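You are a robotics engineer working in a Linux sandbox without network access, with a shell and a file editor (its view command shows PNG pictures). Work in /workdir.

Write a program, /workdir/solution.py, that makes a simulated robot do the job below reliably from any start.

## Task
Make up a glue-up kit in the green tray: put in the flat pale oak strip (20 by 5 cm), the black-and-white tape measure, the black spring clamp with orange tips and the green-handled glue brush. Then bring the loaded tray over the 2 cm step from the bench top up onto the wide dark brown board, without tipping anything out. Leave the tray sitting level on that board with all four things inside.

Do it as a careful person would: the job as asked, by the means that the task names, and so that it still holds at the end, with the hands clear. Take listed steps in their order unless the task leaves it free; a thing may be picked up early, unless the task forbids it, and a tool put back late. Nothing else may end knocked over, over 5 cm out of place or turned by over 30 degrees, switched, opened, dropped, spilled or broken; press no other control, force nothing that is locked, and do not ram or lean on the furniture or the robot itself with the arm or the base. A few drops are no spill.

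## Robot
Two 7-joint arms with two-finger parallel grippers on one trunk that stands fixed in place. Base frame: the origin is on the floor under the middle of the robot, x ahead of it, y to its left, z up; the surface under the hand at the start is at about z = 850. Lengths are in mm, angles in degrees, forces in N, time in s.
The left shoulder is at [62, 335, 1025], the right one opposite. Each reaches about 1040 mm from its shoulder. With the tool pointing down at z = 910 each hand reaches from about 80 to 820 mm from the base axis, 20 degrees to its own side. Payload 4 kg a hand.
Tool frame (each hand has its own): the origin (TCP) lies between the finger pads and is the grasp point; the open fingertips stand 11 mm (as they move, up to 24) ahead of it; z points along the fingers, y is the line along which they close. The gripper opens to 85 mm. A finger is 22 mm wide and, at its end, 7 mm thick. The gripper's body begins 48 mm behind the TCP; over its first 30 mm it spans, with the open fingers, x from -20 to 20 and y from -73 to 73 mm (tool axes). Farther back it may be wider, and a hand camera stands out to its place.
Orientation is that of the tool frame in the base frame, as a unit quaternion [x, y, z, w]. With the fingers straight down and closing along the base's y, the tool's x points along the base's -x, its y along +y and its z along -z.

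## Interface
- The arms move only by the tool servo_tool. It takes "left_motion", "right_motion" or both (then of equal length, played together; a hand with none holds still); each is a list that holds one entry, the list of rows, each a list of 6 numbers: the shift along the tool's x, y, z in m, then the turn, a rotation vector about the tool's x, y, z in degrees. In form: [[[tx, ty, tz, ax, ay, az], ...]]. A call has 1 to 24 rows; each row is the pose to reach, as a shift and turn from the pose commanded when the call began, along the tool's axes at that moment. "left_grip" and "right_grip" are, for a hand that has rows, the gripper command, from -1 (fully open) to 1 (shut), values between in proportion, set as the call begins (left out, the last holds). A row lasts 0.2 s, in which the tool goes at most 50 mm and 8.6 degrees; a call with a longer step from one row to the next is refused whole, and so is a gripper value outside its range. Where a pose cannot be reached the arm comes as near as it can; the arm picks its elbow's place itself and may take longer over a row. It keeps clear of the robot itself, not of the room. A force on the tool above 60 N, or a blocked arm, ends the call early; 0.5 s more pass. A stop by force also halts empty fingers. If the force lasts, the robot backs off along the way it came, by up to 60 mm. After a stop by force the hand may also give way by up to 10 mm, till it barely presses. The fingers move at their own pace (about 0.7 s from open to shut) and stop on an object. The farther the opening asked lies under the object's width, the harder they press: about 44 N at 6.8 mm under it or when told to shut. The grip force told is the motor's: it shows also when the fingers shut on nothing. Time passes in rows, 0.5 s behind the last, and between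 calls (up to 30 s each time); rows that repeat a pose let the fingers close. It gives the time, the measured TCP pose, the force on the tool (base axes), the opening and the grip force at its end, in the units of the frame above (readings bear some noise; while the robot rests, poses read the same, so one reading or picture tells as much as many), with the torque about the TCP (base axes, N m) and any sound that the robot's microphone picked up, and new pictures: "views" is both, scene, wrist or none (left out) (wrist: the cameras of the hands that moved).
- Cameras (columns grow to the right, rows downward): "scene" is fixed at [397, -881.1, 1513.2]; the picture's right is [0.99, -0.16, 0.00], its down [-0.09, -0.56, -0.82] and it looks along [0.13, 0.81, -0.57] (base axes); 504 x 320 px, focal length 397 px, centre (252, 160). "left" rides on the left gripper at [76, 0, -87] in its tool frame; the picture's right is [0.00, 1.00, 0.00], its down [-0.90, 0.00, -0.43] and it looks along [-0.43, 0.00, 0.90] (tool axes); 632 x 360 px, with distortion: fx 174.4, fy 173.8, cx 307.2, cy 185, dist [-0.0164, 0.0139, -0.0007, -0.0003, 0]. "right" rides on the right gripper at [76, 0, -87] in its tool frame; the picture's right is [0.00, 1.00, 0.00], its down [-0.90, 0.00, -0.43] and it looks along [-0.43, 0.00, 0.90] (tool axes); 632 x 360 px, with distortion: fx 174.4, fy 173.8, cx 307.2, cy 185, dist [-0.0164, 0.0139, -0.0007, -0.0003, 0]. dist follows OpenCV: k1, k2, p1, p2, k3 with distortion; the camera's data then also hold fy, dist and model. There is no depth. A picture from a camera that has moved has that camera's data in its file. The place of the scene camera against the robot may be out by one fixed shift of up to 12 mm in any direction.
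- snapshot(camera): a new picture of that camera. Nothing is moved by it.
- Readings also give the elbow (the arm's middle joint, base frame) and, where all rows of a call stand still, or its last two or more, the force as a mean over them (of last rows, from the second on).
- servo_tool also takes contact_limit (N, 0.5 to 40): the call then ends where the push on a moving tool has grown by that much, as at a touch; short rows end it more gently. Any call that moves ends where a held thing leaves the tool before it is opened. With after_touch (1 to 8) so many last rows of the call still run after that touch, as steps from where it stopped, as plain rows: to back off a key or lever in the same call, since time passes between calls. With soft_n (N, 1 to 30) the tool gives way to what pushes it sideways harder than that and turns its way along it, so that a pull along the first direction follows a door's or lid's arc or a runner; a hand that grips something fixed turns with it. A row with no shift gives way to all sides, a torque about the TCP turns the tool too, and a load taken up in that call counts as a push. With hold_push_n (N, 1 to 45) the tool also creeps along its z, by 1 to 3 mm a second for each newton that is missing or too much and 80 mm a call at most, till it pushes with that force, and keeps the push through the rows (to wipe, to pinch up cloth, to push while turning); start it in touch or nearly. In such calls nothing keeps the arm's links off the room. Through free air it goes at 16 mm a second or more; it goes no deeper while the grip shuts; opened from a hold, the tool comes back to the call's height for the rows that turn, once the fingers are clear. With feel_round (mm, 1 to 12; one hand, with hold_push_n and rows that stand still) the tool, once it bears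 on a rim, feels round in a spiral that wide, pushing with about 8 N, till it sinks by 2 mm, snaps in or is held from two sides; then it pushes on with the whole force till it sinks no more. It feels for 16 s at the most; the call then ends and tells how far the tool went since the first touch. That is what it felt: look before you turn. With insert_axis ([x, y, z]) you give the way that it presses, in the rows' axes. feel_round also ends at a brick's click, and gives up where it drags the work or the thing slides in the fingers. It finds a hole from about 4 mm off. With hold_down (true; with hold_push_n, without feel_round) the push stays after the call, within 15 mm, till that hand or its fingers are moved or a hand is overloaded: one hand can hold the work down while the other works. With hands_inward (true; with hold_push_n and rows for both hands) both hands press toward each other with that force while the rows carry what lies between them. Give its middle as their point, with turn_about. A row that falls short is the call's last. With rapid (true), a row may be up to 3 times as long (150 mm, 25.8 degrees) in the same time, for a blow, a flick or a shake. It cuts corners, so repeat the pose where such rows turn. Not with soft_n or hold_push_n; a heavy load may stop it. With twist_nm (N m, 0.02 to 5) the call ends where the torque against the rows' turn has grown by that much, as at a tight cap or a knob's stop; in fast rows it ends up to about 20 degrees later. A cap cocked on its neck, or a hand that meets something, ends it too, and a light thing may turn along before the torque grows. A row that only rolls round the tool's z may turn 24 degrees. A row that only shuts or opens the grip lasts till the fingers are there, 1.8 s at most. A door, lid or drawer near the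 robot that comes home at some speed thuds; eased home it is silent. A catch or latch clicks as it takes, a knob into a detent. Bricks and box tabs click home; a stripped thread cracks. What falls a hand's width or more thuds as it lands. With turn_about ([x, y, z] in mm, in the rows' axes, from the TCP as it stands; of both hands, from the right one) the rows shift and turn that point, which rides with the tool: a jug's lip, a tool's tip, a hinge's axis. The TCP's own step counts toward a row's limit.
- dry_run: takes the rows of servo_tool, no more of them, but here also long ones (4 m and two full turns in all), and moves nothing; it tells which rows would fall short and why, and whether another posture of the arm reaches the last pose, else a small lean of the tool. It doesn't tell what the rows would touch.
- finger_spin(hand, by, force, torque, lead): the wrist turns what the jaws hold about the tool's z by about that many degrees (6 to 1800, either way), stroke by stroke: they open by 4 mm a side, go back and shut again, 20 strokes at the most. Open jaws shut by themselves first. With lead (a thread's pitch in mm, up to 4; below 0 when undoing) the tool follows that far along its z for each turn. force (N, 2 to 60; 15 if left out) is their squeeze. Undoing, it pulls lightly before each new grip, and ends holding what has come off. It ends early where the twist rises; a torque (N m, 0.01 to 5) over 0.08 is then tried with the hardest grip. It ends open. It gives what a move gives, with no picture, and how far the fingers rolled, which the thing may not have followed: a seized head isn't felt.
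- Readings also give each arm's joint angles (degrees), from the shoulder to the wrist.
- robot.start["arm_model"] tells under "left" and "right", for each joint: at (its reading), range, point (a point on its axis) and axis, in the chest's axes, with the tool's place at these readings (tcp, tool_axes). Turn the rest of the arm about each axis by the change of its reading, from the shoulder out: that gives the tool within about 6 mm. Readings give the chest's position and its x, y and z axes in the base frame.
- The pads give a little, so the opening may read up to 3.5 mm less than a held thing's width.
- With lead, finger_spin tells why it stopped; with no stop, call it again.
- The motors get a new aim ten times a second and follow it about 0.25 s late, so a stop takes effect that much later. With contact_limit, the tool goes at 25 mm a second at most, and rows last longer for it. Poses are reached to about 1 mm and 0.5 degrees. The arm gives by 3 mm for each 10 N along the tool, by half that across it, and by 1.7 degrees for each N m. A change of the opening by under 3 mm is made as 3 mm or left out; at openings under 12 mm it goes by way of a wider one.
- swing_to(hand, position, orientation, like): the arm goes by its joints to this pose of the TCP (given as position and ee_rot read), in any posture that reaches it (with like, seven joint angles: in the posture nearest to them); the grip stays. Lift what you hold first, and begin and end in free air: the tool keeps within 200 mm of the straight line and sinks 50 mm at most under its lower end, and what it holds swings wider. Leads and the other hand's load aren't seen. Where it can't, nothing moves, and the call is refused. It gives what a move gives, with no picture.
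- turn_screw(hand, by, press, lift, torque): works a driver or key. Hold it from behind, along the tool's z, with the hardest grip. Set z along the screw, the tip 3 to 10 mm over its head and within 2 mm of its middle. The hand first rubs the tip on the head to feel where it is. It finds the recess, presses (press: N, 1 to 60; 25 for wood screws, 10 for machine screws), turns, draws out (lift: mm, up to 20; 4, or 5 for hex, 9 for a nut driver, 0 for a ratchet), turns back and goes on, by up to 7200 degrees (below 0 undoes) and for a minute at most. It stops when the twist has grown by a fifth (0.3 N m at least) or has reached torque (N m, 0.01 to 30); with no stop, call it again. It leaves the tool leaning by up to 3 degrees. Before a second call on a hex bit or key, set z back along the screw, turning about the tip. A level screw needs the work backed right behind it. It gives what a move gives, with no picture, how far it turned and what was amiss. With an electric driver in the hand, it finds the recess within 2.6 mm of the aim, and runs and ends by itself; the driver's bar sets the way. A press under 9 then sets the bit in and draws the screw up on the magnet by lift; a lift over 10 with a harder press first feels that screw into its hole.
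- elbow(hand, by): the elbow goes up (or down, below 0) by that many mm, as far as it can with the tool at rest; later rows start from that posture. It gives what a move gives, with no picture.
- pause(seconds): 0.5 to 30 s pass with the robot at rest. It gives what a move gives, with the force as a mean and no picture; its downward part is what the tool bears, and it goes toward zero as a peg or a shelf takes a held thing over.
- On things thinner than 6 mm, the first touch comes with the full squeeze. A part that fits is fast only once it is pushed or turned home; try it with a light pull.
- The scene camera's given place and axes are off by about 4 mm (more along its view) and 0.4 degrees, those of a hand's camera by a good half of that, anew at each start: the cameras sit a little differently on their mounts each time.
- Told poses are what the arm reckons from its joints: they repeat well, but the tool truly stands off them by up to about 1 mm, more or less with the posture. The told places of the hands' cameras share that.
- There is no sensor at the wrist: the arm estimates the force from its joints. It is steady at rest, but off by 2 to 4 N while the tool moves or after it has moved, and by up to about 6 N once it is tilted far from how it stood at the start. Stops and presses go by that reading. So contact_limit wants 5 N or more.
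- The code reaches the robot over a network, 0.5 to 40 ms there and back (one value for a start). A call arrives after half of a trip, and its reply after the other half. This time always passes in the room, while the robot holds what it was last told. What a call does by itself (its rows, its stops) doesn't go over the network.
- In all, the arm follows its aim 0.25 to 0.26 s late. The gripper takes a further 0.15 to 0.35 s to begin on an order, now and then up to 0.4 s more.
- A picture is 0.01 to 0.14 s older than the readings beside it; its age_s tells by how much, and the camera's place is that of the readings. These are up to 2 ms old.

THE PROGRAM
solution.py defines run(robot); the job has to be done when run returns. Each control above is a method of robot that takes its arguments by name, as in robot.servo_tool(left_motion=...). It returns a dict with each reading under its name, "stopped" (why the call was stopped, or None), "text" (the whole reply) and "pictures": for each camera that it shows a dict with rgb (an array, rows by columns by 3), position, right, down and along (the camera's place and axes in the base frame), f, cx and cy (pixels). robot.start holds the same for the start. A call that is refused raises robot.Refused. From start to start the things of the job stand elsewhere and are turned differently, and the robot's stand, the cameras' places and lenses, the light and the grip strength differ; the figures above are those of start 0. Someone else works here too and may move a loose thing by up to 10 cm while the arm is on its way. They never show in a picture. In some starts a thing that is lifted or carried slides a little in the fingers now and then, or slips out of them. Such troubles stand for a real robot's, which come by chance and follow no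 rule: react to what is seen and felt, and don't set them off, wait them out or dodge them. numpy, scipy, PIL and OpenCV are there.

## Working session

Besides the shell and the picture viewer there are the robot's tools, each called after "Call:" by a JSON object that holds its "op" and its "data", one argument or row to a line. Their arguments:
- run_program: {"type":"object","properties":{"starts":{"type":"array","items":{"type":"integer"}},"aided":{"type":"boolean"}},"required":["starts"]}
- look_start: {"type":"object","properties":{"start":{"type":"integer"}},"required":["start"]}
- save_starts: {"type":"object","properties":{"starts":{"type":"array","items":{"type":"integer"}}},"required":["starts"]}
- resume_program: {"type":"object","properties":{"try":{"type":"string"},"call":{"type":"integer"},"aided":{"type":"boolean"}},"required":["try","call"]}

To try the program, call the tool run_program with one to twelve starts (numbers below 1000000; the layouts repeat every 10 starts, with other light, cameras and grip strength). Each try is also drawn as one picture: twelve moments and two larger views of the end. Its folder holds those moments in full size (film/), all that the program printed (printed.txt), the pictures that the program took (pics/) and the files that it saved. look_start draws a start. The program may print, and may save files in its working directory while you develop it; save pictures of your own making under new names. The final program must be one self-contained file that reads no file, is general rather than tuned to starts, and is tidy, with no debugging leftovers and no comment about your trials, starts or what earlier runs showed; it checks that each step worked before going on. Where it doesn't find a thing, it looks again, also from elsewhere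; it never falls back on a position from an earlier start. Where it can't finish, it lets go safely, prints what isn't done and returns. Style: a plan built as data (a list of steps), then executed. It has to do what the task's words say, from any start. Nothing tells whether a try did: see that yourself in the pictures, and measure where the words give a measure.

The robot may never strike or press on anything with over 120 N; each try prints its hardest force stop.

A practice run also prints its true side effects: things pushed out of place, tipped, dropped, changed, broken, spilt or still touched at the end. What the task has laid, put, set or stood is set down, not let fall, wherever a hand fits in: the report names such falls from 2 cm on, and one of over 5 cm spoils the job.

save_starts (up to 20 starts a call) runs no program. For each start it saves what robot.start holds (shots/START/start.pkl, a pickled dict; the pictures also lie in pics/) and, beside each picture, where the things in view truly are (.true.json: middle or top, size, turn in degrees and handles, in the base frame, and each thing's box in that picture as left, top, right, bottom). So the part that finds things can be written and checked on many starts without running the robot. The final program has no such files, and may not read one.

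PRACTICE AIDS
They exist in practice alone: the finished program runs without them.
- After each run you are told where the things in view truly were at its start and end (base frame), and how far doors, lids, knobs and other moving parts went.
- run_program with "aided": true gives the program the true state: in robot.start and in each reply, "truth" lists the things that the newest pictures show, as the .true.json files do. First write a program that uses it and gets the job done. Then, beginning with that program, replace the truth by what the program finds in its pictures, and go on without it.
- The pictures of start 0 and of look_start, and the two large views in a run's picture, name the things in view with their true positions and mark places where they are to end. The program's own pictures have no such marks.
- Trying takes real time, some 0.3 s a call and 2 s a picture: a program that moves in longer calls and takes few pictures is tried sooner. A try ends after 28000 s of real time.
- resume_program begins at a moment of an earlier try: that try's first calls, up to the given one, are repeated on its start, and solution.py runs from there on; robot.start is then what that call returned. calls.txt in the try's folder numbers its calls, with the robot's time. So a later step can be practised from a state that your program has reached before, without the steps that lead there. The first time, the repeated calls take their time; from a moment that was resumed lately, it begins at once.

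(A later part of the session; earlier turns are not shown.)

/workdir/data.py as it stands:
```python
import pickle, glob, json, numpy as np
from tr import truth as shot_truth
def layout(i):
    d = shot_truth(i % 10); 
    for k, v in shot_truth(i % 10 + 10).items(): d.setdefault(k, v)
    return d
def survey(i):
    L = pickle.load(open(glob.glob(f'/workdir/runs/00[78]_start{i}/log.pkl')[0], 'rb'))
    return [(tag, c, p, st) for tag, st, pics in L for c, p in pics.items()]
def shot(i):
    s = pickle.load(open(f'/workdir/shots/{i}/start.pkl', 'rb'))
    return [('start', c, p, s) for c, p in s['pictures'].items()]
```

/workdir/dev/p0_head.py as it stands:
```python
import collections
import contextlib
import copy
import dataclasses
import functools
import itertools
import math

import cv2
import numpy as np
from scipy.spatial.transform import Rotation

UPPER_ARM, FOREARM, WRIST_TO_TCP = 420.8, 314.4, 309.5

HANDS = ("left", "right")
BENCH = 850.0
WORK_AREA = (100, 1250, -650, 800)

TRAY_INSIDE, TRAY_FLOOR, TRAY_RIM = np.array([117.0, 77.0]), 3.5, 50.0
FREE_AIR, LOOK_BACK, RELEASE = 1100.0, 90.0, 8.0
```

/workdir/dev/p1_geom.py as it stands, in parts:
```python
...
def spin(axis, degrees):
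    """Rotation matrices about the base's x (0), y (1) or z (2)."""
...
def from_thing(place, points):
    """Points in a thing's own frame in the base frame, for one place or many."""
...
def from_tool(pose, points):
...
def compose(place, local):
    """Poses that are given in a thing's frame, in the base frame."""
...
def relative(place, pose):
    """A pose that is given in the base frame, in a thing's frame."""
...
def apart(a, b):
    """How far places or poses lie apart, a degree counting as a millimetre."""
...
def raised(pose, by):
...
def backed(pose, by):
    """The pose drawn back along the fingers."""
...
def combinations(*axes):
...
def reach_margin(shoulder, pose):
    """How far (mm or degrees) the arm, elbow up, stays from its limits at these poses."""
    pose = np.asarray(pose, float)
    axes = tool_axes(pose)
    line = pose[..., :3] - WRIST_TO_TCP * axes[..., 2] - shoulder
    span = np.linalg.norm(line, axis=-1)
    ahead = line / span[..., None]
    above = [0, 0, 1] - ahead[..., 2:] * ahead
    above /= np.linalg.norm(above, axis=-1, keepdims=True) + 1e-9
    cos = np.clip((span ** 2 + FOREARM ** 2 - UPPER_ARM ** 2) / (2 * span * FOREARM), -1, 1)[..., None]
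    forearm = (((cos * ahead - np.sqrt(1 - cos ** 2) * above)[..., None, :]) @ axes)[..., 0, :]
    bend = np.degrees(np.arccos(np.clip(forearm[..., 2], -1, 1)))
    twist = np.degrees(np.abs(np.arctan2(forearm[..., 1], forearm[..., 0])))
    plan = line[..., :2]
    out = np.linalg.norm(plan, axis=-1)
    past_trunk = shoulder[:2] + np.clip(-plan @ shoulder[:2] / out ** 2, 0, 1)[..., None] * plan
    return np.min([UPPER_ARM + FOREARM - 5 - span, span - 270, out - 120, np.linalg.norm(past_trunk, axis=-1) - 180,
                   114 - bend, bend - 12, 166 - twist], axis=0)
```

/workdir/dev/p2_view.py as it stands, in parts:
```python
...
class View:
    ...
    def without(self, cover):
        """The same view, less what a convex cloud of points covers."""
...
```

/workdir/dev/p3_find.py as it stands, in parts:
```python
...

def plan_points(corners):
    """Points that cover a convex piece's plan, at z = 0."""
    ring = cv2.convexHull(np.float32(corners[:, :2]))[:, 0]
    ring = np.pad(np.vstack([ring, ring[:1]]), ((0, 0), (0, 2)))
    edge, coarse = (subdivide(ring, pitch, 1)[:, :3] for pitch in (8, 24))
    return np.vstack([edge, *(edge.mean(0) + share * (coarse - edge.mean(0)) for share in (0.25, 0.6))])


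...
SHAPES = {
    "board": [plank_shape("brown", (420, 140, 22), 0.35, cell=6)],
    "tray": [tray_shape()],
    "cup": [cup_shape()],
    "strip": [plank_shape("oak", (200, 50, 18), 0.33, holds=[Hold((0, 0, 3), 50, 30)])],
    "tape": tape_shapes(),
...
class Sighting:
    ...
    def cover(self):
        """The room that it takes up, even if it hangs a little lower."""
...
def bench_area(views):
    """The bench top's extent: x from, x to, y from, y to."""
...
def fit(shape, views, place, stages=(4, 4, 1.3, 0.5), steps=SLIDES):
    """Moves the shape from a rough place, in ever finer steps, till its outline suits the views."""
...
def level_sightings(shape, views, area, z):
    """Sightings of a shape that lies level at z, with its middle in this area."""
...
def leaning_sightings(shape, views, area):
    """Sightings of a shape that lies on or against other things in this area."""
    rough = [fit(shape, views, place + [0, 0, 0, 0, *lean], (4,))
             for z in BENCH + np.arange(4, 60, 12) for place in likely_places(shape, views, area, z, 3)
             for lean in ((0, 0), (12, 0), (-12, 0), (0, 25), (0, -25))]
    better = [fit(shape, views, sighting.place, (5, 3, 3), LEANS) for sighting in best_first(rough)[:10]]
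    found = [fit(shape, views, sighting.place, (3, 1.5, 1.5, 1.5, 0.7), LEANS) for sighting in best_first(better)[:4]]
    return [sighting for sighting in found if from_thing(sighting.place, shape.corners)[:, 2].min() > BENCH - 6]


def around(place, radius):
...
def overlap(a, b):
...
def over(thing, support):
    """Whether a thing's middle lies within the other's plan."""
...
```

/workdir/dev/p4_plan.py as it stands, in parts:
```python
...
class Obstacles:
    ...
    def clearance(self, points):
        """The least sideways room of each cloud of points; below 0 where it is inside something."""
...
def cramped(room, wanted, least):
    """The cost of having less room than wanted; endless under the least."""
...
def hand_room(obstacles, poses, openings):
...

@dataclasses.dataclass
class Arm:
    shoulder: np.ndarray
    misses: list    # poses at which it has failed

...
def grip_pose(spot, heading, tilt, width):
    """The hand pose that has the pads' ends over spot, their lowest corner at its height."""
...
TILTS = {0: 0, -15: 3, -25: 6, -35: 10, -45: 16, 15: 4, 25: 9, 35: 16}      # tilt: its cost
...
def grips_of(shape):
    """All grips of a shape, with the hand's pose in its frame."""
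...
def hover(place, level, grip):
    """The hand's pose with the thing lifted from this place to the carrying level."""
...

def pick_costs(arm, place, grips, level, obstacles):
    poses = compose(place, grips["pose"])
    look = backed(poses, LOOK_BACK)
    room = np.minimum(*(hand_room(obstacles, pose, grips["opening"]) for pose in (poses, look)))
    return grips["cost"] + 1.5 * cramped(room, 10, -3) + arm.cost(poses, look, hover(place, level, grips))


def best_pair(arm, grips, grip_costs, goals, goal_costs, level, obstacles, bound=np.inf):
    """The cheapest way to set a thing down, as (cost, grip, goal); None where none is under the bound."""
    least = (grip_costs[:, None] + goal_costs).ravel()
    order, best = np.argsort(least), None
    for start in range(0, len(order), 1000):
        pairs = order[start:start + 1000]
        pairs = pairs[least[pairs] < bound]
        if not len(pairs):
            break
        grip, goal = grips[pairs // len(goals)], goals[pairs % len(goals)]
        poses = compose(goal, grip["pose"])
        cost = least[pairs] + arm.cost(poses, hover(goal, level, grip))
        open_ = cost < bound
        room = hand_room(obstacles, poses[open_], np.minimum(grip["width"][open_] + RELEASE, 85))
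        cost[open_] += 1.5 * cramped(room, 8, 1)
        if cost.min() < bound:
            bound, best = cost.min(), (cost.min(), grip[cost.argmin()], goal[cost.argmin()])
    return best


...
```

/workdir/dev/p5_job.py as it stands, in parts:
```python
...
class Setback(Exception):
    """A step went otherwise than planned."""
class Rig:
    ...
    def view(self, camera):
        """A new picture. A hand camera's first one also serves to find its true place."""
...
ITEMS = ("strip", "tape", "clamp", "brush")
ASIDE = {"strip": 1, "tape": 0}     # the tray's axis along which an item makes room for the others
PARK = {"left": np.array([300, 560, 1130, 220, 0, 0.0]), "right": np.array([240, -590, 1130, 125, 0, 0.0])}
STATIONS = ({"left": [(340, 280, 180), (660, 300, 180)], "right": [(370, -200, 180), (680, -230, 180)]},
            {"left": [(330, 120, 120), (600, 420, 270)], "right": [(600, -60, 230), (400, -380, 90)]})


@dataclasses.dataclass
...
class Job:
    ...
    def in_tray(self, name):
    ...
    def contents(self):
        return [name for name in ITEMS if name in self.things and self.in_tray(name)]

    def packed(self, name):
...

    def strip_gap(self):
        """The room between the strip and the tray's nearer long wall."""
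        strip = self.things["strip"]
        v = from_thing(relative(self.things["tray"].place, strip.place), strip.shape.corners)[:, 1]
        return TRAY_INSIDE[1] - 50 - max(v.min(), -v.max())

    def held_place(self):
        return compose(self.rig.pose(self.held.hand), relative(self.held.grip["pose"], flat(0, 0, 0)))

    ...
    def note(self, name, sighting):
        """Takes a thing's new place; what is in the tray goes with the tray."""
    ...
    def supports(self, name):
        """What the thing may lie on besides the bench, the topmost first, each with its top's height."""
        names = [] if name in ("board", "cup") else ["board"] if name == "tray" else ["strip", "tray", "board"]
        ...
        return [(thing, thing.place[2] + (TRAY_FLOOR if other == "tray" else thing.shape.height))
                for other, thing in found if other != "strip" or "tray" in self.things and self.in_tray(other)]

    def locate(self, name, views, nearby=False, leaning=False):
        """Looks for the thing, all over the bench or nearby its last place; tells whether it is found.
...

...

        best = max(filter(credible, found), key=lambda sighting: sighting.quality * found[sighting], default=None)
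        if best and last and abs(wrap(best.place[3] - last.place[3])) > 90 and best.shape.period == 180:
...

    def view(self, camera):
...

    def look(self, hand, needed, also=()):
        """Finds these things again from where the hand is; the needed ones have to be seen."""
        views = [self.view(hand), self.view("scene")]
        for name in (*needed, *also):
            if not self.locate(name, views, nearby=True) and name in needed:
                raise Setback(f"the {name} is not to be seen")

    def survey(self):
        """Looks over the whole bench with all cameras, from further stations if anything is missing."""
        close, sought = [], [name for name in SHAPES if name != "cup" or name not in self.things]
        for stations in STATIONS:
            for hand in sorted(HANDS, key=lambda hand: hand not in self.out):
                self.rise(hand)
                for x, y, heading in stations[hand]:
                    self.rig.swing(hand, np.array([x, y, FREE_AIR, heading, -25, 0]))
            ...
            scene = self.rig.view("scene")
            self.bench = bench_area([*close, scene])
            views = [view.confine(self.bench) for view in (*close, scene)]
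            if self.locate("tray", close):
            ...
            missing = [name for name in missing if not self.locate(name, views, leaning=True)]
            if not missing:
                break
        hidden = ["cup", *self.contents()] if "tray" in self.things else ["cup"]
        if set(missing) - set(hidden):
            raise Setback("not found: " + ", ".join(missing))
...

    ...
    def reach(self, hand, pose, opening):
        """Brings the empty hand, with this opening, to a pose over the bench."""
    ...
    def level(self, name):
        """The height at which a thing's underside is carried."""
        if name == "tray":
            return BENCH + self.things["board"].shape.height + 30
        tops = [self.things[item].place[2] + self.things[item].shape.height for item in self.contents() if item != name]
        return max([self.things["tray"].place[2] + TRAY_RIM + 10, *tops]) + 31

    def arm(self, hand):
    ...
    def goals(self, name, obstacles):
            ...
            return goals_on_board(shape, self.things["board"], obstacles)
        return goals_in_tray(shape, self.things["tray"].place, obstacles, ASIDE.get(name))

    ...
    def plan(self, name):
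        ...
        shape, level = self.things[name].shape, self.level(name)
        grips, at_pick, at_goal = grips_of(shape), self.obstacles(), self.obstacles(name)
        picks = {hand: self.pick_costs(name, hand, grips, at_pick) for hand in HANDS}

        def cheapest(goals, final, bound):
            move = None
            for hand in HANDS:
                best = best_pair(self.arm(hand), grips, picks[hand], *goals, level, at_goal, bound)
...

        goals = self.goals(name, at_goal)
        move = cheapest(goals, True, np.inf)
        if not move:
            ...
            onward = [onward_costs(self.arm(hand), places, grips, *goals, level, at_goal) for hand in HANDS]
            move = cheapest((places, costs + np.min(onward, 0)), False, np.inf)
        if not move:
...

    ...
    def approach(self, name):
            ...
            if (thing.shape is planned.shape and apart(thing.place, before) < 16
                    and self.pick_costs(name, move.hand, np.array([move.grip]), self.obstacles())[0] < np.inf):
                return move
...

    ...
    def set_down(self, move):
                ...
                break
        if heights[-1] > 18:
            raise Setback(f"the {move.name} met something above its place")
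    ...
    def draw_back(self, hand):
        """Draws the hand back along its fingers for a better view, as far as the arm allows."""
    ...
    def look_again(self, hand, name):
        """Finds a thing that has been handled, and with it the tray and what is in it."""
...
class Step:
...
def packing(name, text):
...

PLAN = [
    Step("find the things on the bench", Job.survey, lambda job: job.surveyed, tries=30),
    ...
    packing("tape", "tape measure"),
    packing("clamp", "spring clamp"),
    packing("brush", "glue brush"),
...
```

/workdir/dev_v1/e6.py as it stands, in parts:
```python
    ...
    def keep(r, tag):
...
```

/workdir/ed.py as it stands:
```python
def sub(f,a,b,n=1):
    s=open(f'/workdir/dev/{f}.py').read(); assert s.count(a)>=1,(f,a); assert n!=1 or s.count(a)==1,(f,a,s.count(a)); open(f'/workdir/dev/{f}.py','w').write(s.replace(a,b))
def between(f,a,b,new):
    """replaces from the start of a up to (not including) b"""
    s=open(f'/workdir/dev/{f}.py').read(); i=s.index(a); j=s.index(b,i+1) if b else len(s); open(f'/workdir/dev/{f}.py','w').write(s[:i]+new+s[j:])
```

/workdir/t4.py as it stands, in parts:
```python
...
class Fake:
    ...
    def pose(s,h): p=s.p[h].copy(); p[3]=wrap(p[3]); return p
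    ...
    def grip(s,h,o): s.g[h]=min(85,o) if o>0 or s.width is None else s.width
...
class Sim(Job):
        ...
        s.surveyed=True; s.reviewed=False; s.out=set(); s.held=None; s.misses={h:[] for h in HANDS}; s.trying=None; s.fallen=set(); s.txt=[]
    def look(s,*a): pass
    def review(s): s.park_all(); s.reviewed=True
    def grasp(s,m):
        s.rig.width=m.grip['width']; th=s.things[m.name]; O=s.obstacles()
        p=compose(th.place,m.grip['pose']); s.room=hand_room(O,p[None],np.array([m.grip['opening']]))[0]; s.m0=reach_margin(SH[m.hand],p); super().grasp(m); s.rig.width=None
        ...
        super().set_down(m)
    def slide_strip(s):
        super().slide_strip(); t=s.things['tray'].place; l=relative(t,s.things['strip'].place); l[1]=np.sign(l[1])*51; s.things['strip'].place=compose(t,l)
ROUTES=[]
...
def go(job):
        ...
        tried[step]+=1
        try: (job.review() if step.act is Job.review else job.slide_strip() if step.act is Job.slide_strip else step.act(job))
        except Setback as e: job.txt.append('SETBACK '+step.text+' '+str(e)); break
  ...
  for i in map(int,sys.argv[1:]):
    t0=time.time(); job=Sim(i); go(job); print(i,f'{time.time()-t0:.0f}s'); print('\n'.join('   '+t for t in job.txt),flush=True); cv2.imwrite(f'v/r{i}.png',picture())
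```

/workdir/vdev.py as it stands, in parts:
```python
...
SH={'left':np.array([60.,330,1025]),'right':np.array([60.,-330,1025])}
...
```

```bash
cd /workdir; python3 - <<'E'
from ed import *
# reach: keep the hand off its own shoulder
sub('p1_geom','''    return np.min([UPPER_ARM + FOREARM - 5 - span, span - 270, out - 120, np.linalg.norm(past_trunk, axis=-1) - 180,
                   114 - bend, bend - 12, 166 - twist], axis=0)''','''    off_trunk, off_shoulder = (np.linalg.norm(v, axis=-1) for v in (past_trunk, (pose[..., :3] - shoulder)[..., :2]))
    return np.min([UPPER_ARM + FOREARM - 5 - span, span - 270, out - 120, off_trunk - 180, off_shoulder - 160,
                   114 - bend, bend - 12, 166 - twist], axis=0)''')
# nothing else between the jaws
between('p4_plan','def pick_costs','def best_pair','''def pick_costs(arm, place, grips, level, obstacles, others):
    """The cost of each grip on a thing at this place; others are the obstacles less the thing itself."""
    poses = compose(place, grips["pose"])
    look = backed(poses, LOOK_BACK)
    room = np.minimum(*(hand_room(obstacles, pose, grips["opening"]) for pose in (poses, look)))
    jaws = combinations((-11, 0, 11), np.linspace(-0.5, 0.5, 31), [6]) * np.ones((len(grips), 1, 1))
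    jaws[..., 1] *= grips["opening"][:, None]
    return (grips["cost"] + 1.5 * cramped(room, 10, -3) + cramped(others.clearance(from_tool(poses, jaws)), 1, 0)
            + arm.cost(poses, look, hover(place, level, grips)))


''')
between('p5_job','    def pick_costs','    def plan','''    def pick_costs(self, name, hand, grips):
        return pick_costs(self.arm(hand), self.things[name].place, grips, self.level(name),
                          self.obstacles(), self.obstacles(name))

''')
sub('p5_job','''        grips, at_pick, at_goal = grips_of(shape), self.obstacles(), self.obstacles(name)
        picks = {hand: self.pick_costs(name, hand, grips, at_pick) for hand in HANDS}

        def cheapest(goals, final, bound):
            move = None
''','''        grips, obstacles = grips_of(shape), self.obstacles(name)
        picks = {hand: self.pick_costs(name, hand, grips) for hand in HANDS}

        def cheapest(goals, final):
            move, bound = None, np.inf
''')
sub('p5_job','at_goal','obstacles',0)
sub('p5_job','cheapest(goals, True, np.inf)','cheapest(goals, True)')
sub('p5_job','np.min(onward, 0)), False, np.inf)','np.min(onward, 0)), False)')
sub('p5_job','np.array([move.grip]), self.obstacles())[0]','np.array([move.grip]))[0]')
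# stations
between('p5_job','STATIONS = (','\n\n@dataclasses.dataclass\nclass Move','''STATIONS = ({"left": [(340, 280, 180), (660, 300, 180)], "right": [(370, -200, 180), (680, -230, 180)]},
            {"left": [(380, -130, 140), (660, -90, 150)], "right": [(380, 180, 220), (660, 130, 210)]},
            {"left": [(330, 120, 120), (600, 420, 270)], "right": [(600, -60, 230), (400, -380, 90)]})
''')
sub('p5_job','''ASIDE = {"strip": 1, "tape": 0}     # the tray's axis along which an item makes room for the others
''','''# The tray's axis along which an item makes room for the others, and how far from the middle it has to keep.
ASIDE = {"strip": (1, 19), "tape": (0, 43)}
''')
sub('p5_job','obstacles, ASIDE.get(name))','obstacles, ASIDE.get(name, [None])[0])')
between('p5_job','    def strip_gap','    def held_place','''    def span(self, name):
        """From where to where an item reaches along the axis on which it makes room, counted toward its side."""
        thing, axis = self.things[name], ASIDE[name][0]
        place = relative(self.things["tray"].place, thing.place)
        along = from_thing(place, thing.shape.corners)[:, axis] * math.copysign(1, place[axis])
        return along.min(), along.max()

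    def out_of_the_way(self, name):
        return self.span(name)[0] > ASIDE[name][1] or self.contents()[-1] != name

''')
between('p5_job','    def slide_strip','    def review','''    def push_aside(self, name):
        """Pushes an item up to the tray's wall with shut fingers, to leave room for the next ones."""
        tray, thing, axis = self.things["tray"].place, self.things[name], ASIDE[name][0]
        local, (near, far) = relative(tray, thing.place), self.span(name)
        squared = np.ptp((thing.shape.corners @ spin(2, -90 * round(local[3] / 90)))[:, axis])
        obstacles, options = self.obstacles(name), []
        for hand, heading, tilt in itertools.product(HANDS, range(0, 360, 90), TILTS):
            thicker = 0 if heading % 180 == 90 * (1 - axis) else 3 + 0.1 * abs(tilt)
            spots = np.tile(raised(local[:3], 6.5), (2, 1))
            spots[:, axis] = np.sign(local[axis]) * (np.array([near - 22, TRAY_INSIDE[axis] - squared - 8]) - thicker)
            way = np.array([compose(tray, grip_pose(spot, heading, tilt, 0)) for spot in spots])
            cost = (TILTS[tilt] + thicker + cramped(hand_room(obstacles, way, np.zeros(2)), 8, 0).max()
                    + self.arm(hand).cost(way, raised(way, 90)).max() + 5 * (hand not in self.out))
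            options.append((cost, hand, way))
        cost, hand, (first, last) = min(options, key=lambda option: option[0])
        if cost < np.inf:
            self.reach(hand, raised(first, 90), 0)
            if not self.rig.move(hand, [first], 8, touch=8):
                self.rig.move(hand, [last], 5, touch=10)
            self.rig.move(hand, [first, raised(first, 90)], 12)
            self.draw_back(hand)
            self.rig.grip(hand, 60)
            self.look_again(hand, name)

''')
sub('p5_job','local, (near, far) = relative(tray, thing.place), self.span(name)','local, near = relative(tray, thing.place), self.inner_side(name)')
between('p5_job','    def span(','    def held_place','''    def inner_side(self, name):
        """How far an item keeps from the tray's middle, along the axis on which it makes room."""
        thing, axis = self.things[name], ASIDE[name][0]
        place = relative(self.things["tray"].place, thing.place)
        return (from_thing(place, thing.shape.corners)[:, axis] * np.sign(place[axis])).min()

    def out_of_the_way(self, name):
        """Whether an item leaves room for the next ones, or these are in already."""
        return self.inner_side(name) > ASIDE[name][1] or self.contents()[-1] != name

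''')
between('p5_job','PLAN = [','    packing("clamp"','''def making_room(name, text):
    return Step(f"push the {text} to the tray's side", lambda job: job.push_aside(name),
                lambda job: job.out_of_the_way(name), tries=2, needed=False)


PLAN = [
    Step("find the things on the bench", Job.survey, lambda job: job.surveyed, tries=30),
    packing("strip", "oak strip"),
    making_room("strip", "oak strip"),
    packing("tape", "tape measure"),
    making_room("tape", "tape measure"),
''')
# locate
between('p5_job','    def locate(','        best = max(filter(credible','''    def possible(self, name, sighting):
        """Whether an item could lie there, which it cannot where it would reach through the tray's wall."""
        if name not in ITEMS or "tray" not in self.things:
            return True
        corners = from_thing(relative(self.things["tray"].place, sighting.place), sighting.shape.corners)
        beyond = (np.abs(corners[corners[:, 2] < TRAY_RIM - 8, :2]) - TRAY_INSIDE).max(1)
        return not (beyond > 10).any() or not (beyond < -8).any()

    def locate(self, name, views, nearby=False, leaning=False):
        """Looks for the thing, all over the bench or nearby its last place; tells whether it is found.
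        The simplest explanation is preferred: that it has stayed, else that it lies level."""
        last, supports, found = self.things.get(name), self.supports(name), {}
        near = overlap(self.bench, around(last.place, 140)) if last else None
        settled = nearby or name in self.contents() and self.packed(name)
        if name == "board" and last and "tray" in self.things and over(self.things["tray"], last):
            views = [view.without(self.things["tray"].cover()) for view in views]
        if last:
            found[fit(last.shape, views, last.place, (1.3, 0.5))] = 1.15
        for shape in SHAPES[name]:
            for support, z in [*supports, (None, BENCH)]:
                area = near if nearby else self.bench
                area = overlap(area, around(support.place, support.shape.radius)) if support else area
                found.update((sighting, 1) for sighting in level_sightings(shape, views, area, z)
                             if support is next((under for under, _ in supports if over(sighting, under)), None))
            if leaning and last:
                found.update(dict.fromkeys(leaning_sightings(shape, views, near), 0.87))

        def credible(sighting):
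            away = settled and (sighting.shape is not last.shape or math.dist(sighting.place[:3], last.place[:3]) > 15)
            return (sighting.seen > 0.3 and sighting.quality > sighting.shape.least * (1.5 if away else 1)
                    and self.possible(name, sighting))

''')
sub('p5_job','''        return [name for name in ITEMS if name in self.things and self.in_tray(name)]''','''        return [name for name in ITEMS if {name, "tray"} <= self.things.keys() and self.in_tray(name)]''')
sub('p5_job','''if other != "strip" or "tray" in self.things and self.in_tray(other)]''','''if other != "strip" or other in self.contents()]''')
between('p5_job','    def look(self','    def survey','''    def look(self, hand, needed, also=()):
        """Finds these things again from where the hand is; the needed ones have to be seen.
        Tells whether the hand's camera was of use: the scene camera alone only shows a big change."""
        views = [self.view(hand), self.view("scene")]
        for name in (*needed, *also):
            before = self.things[name]
            found = self.locate(name, views, nearby=True)
            if views[0].usable and not found and name in needed:
                raise Setback(f"the {name} is not to be seen")
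            if not views[0].usable and apart(self.things[name].place, before.place) < 20:
                self.note(name, before)
        return views[0].usable

''')
sub('p5_job','''            if not missing:
                break
        hidden = ["cup", *self.contents()] if "tray" in self.things else ["cup"]
        if set(missing) - set(hidden):''','''            missing = [name for name in missing if name not in self.contents() or name in self.fallen]
            if not missing and (stations is not STATIONS[0] or all(view.usable for view in close)):
                break
        if set(missing) - {"cup", *self.contents()}:''')
sub('p5_job','''            self.bench = bench_area([*close, scene])
''','''            if not any(view.usable for view in (*close, scene)):
                raise Setback("no camera gives a picture of any use")
            self.bench = bench_area([*close, scene])
''')
sub('p5_job','''        if name == "tray":
            self.look(hand, [name], ["board", *also])
        else:
            self.look(hand, ["tray", name] if self.in_tray(name) else [name], also)
''','''        if name == "tray":
            self.surveyed = self.look(hand, [name], ["board", *also])
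        else:
            self.surveyed = self.look(hand, ["tray", name] if self.in_tray(name) else [name], also)
''')
sub('p5_job','if heights[-1] > 18:','if heights[-1] > 18 and move.name != "tray":')
sub('p3_find','''    return [sighting for sighting in found if from_thing(sighting.place, shape.corners)[:, 2].min() > BENCH - 6]
''','''    return [sighting for sighting in found if from_thing(sighting.place, shape.corners)[:, 2].min() > BENCH - 6
            and (math.hypot(*sighting.place[4:]) > 7 or sighting.place[2] > BENCH + 12)]
''')
s=open('t4.py').read()
s=s.replace('''    def slide_strip(s):
        super().slide_strip(); t=s.things['tray'].place; l=relative(t,s.things['strip'].place); l[1]=np.sign(l[1])*51; s.things['strip'].place=compose(t,l)''','''    def push_aside(s,n):
        super().push_aside(n); t=s.things['tray'].place; l=relative(t,s.things[n].place); a=ASIDE[n][0]; l[a]=np.sign(l[a])*(51 if a else 82); s.things[n].place=compose(t,l); s.rig.notes.append('pushed '+n)''').replace("def look(s,*a): pass","def look(s,*a): return True").replace("job.slide_strip() if step.act is Job.slide_strip else ","")
s=s.replace("t0=time.time(); job=Sim(i);","t0=time.time(); job=Sim(i)\n    if os.environ.get('LYING'): job.things['tape']=Sighting(SHAPES['tape'][1],job.things['tape'].place)\n    pass;")
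open('t4.py','w').write(s)
E
export OMP_NUM_THREADS=1; python3 t4.py 0 1 2 3 4 5 6 7 8 9 > a.txt & LYING=1 python3 t4.py 0 1 2 3 4 5 6 7 8 9 > b.txt; wait; cat a.txt | grep -E "tray|move|SETB|RELAY|Err|pushed tape" | cut -c1-200;  grep -vE "strip l|strip r|tray " b.txt | cut -c1-130; python3 - <<'E'
from vdev import *
for st in STATIONS: print({h:[round(reach_margin(SH[h],[x,y,1100,a,-25,0])) for x,y,a in st[h]] for h in HANDS})
E
```

```text
   tray  r g(-25,78,180,-15) o12 r6 m21/33 ->(0,0,22,-0) r198/100 [room30 up0 turn21 4.9s]
   tray  r g(-1,-78,0,-35) o12 r4 m27/16 ->(0,0,22,164) r198/120 [room114 up0 turn164 0.0s]
   tray  r g(12,-78,0,-45) o12 r4 m24/9 ->(0,10,22,156) r174/26 [room26 up0 turn97 4.1s]
   tray  r g(12,-78,0,-45) o12 r4 m31/19 ->(0,0,22,164) r196/44 [room44 up0 turn137 0.0s]
   tray  r g(-20,-78,180,-35) o12 r4 m23/19 ->(0,0,22,0) r198/194 [room117 up0 turn-102 0.0s]
   tray  r g(4,-78,0,-15) o22 r4 m43/19 ->(0,0,22,180) r198/190 [room129 up0 turn149 0.0s]
   tray  r g(1,-78,180,-35) o12 r4 m31/25 ->(0,0,22,-0) r198/120 [room120 up0 turn-52 0.0s]
   tray  r g(20,78,0,-35) o12 r4 m20/16 ->(0,0,22,8) r198/128 [room128 up0 turn22 0.0s]
   tray  r g(-7,78,180,-25) o12 r6 m16/5 ->(0,0,22,-16) r198/106 [room15 up0 turn-19 4.1s]
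   tray  r g(-4,78,180,-15) o12 r6 m11/50 ->(0,0,22,0) r198/138 [room72 up0 turn2 0.0s]
0 20s
   tape  r g(2,0,0,-15) o18 r8 m44/32 ->(60,28,4,90) r8/14 pushed strip [room31 up0 turn-79 0.0s]
   clamp l g(19,0,180,0) o22 r10 m27/43 ->(-28,24,4,-180) r6/8 pushed tape [room34 up0 turn-77 3.0s]
   brush l g(-5,0,0,0) o22 r10 m33/38 ->(8,-44,22,-180) r10/12 [room34 up0 turn-15 2.8s]
1 13s
   tape  l g(-0,-2,-90,-15) o18 r7 m45/44 ->(60,-32,4,180) r6/10 pushed strip [room135 up0 turn63 0.0s]
   clamp r g(19,0,180,0) o22 r12 m38/49 ->(-24,-24,4,180) r6/6 pushed tape [room34 up0 turn-273 2.9s]
   brush l g(-9,0,180,-15) o22 r10 m29/48 ->(-0,44,22,180) r8/16 [room41 up0 turn-23 2.4s]
2 18s
   tape  r g(0,0,0,0) o18 r8 m39/43 ->(-60,-28,4,-90) r6/14 pushed strip [room114 up0 turn-146 0.0s]
   clamp r g(19,0,0,0) o22 r12 m34/47 ->(20,-24,4,-0) r6/6 pushed tape [room30 up0 turn-110 3.0s]
   brush r g(-5,0,180,0) o22 r10 m39/50 ->(-4,44,22,180) r8/14 [room37 up0 turn-164 2.5s]
3 15s
   tape  l g(0,2,90,-15) o18 r8 m28/51 ->(60,-24,4,-0) r6/17 pushed strip [room83 up0 turn18 0.0s]
   clamp r g(19,0,180,0) o22 r13 m46/45 ->(-32,-24,4,-0) r4/6 pushed tape [room-3 up3 turn-29 3.5s]
   brush l g(-5,0,180,0) o22 r10 m30/33 ->(8,44,22,180) r8/12 [room34 up0 turn-140 2.8s]
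4 13s
   tape  r g(0,0,0,0) o18 r8 m45/30 ->(-60,-32,4,90) r7/10 pushed strip [room39 up0 turn106 0.0s]
   clamp r g(19,0,180,0) o22 r11 m33/28 ->(36,-28,4,-0) r4/6 pushed tape [room24 up3 turn-61 3.2s]
   brush r g(-5,0,0,0) o22 r10 m32/30 ->(4,44,22,-0) r8/15 [room37 up0 turn-78 2.4s]
5 11s
   tape  r g(0,0,0,0) o18 r8 m18/31 ->(-60,-20,4,90) r6/12 pushed strip [room62 up0 turn137 0.0s]
   clamp l g(19,0,180,0) o22 r11 m28/45 ->(32,-24,4,180) r4/6 pushed tape [room60 up0 turn-129 0.0s]
   brush l g(-5,0,0,0) o22 r10 m28/25 ->(4,44,22,0) r8/15 [room50 up0 turn-103 2.7s]
6 11s
   tape  l g(0,0,-90,0) o18 r8 m44/35 ->(60,-20,4,180) r7/11 pushed strip [room46 up0 turn55 0.0s]
   clamp r g(25,0,180,0) o22 r13 m12/34 ->(-32,-24,4,-0) r6/6 pushed tape [room125 up0 turn131 0.0s]
   brush l g(-5,0,0,0) o22 r10 m28/38 ->(4,44,22,180) r8/16 [room36 up0 turn201 3.2s]
7 13s
   tape  r g(0,0,90,0) o18 r8 m42/31 ->(60,32,4,-0) r7/12 pushed strip [room85 up0 turn-78 0.0s]
   clamp r g(19,0,180,0) o22 r8 m48/32 ->(-24,24,4,180) r6/6 pushed tape [room16 up0 turn-115 3.0s]
   brush l g(-1,0,0,-15) o22 r10 m13/40 ->(4,-44,22,-0) r8/15 [room38 up0 turn-53 2.5s]
8 18s
   tape  r g(0,0,90,0) o18 r8 m46/28 ->(-60,28,4,-0) r6/14 pushed strip [room30 up0 turn35 0.0s]
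   clamp l g(19,0,0,0) o22 r11 m28/44 ->(32,24,4,-0) r6/6 pushed tape [room36 up0 turn-38 3.1s]
   brush l g(-5,0,180,0) o22 r10 m36/46 ->(4,-44,22,180) r10/16 [room32 up0 turn-94 2.2s]
9 13s
   tape  r g(0,0,-90,0) o18 r8 m43/27 ->(-60,20,4,180) r7/12 pushed strip [room64 up0 turn-5 0.0s]
   clamp l g(19,0,180,0) o22 r13 m26/44 ->(24,28,4,-0) r4/6 pushed tape [room35 up0 turn-24 2.9s]
   brush l g(-5,0,0,0) o22 r10 m25/29 ->(-4,-36,22,-0) r15/13 [room38 up0 turn-150 2.7s]
{'left': [37, 47], 'right': [48, 50]}
{'left': [38, 31], 'right': [25, 10]}
{'left': [48, 22], 'right': [51, 29]}
```

```bash
cd /workdir && ls && ls dev runs && wc -l dev/p*.py && cat build.sh
```

```text
a.txt
b.txt
build.sh
col.py
data.py
dev
dev_v1
ed.py
lg.sh
mont.py
pics
proj.py
runs
sh.py
shots
solution.py
start0
t1.py
t10.py
t11.py
t12.py
t13.py
t2.py
t3.py
t4.py
t5.py
t6.py
t7.py
t8.py
t9.py
tr.py
v
vdev.py
dev:
base.py
e1.py
e2.py
e3.py
e4.py
e5.py
e6.py
e7.py
e8.py
e9.py
p0_head.py
p1_geom.py
p2_view.py
p3_find.py
p4_plan.py
p5_job.py
p9_dev.py

runs:
002_start0
003_start0
004_start0
005_start0
006_start0
007_start20
007_start21
007_start22
007_start23
007_start24
007_start25
007_start26
007_start27
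007_start28
007_start29
008_start30
008_start31
008_start32
008_start33
008_start34
008_start35
008_start36
008_start37
008_start38
008_start39
009_start40
009_start43
010_start40
011_start40
011_start43
012_start3
013_start50
013_start51
013_start52
013_start53
013_start54
013_start55
013_start56
013_start57
013_start58
013_start59
014_start57
015_start52
016_start60
016_start61
016_start62
016_start63
016_start68
017_start64
017_start65
017_start66
017_start67
   20 dev/p0_head.py
  160 dev/p1_geom.py
  162 dev/p2_view.py
  305 dev/p3_find.py
  238 dev/p4_plan.py
  578 dev/p5_job.py
   86 dev/p9_dev.py
 1549 total
#!/bin/sh
cd /workdir
cat dev/p0_head.py dev/p1_geom.py dev/p2_view.py dev/p3_find.py dev/p4_plan.py dev/p5_job.py > solution.py
if [ "$1" = dev ]; then cat dev/p9_dev.py >> solution.py; echo "$2" >> solution.py; fi
python3 -c "import solution" && wc -l solution.py
```

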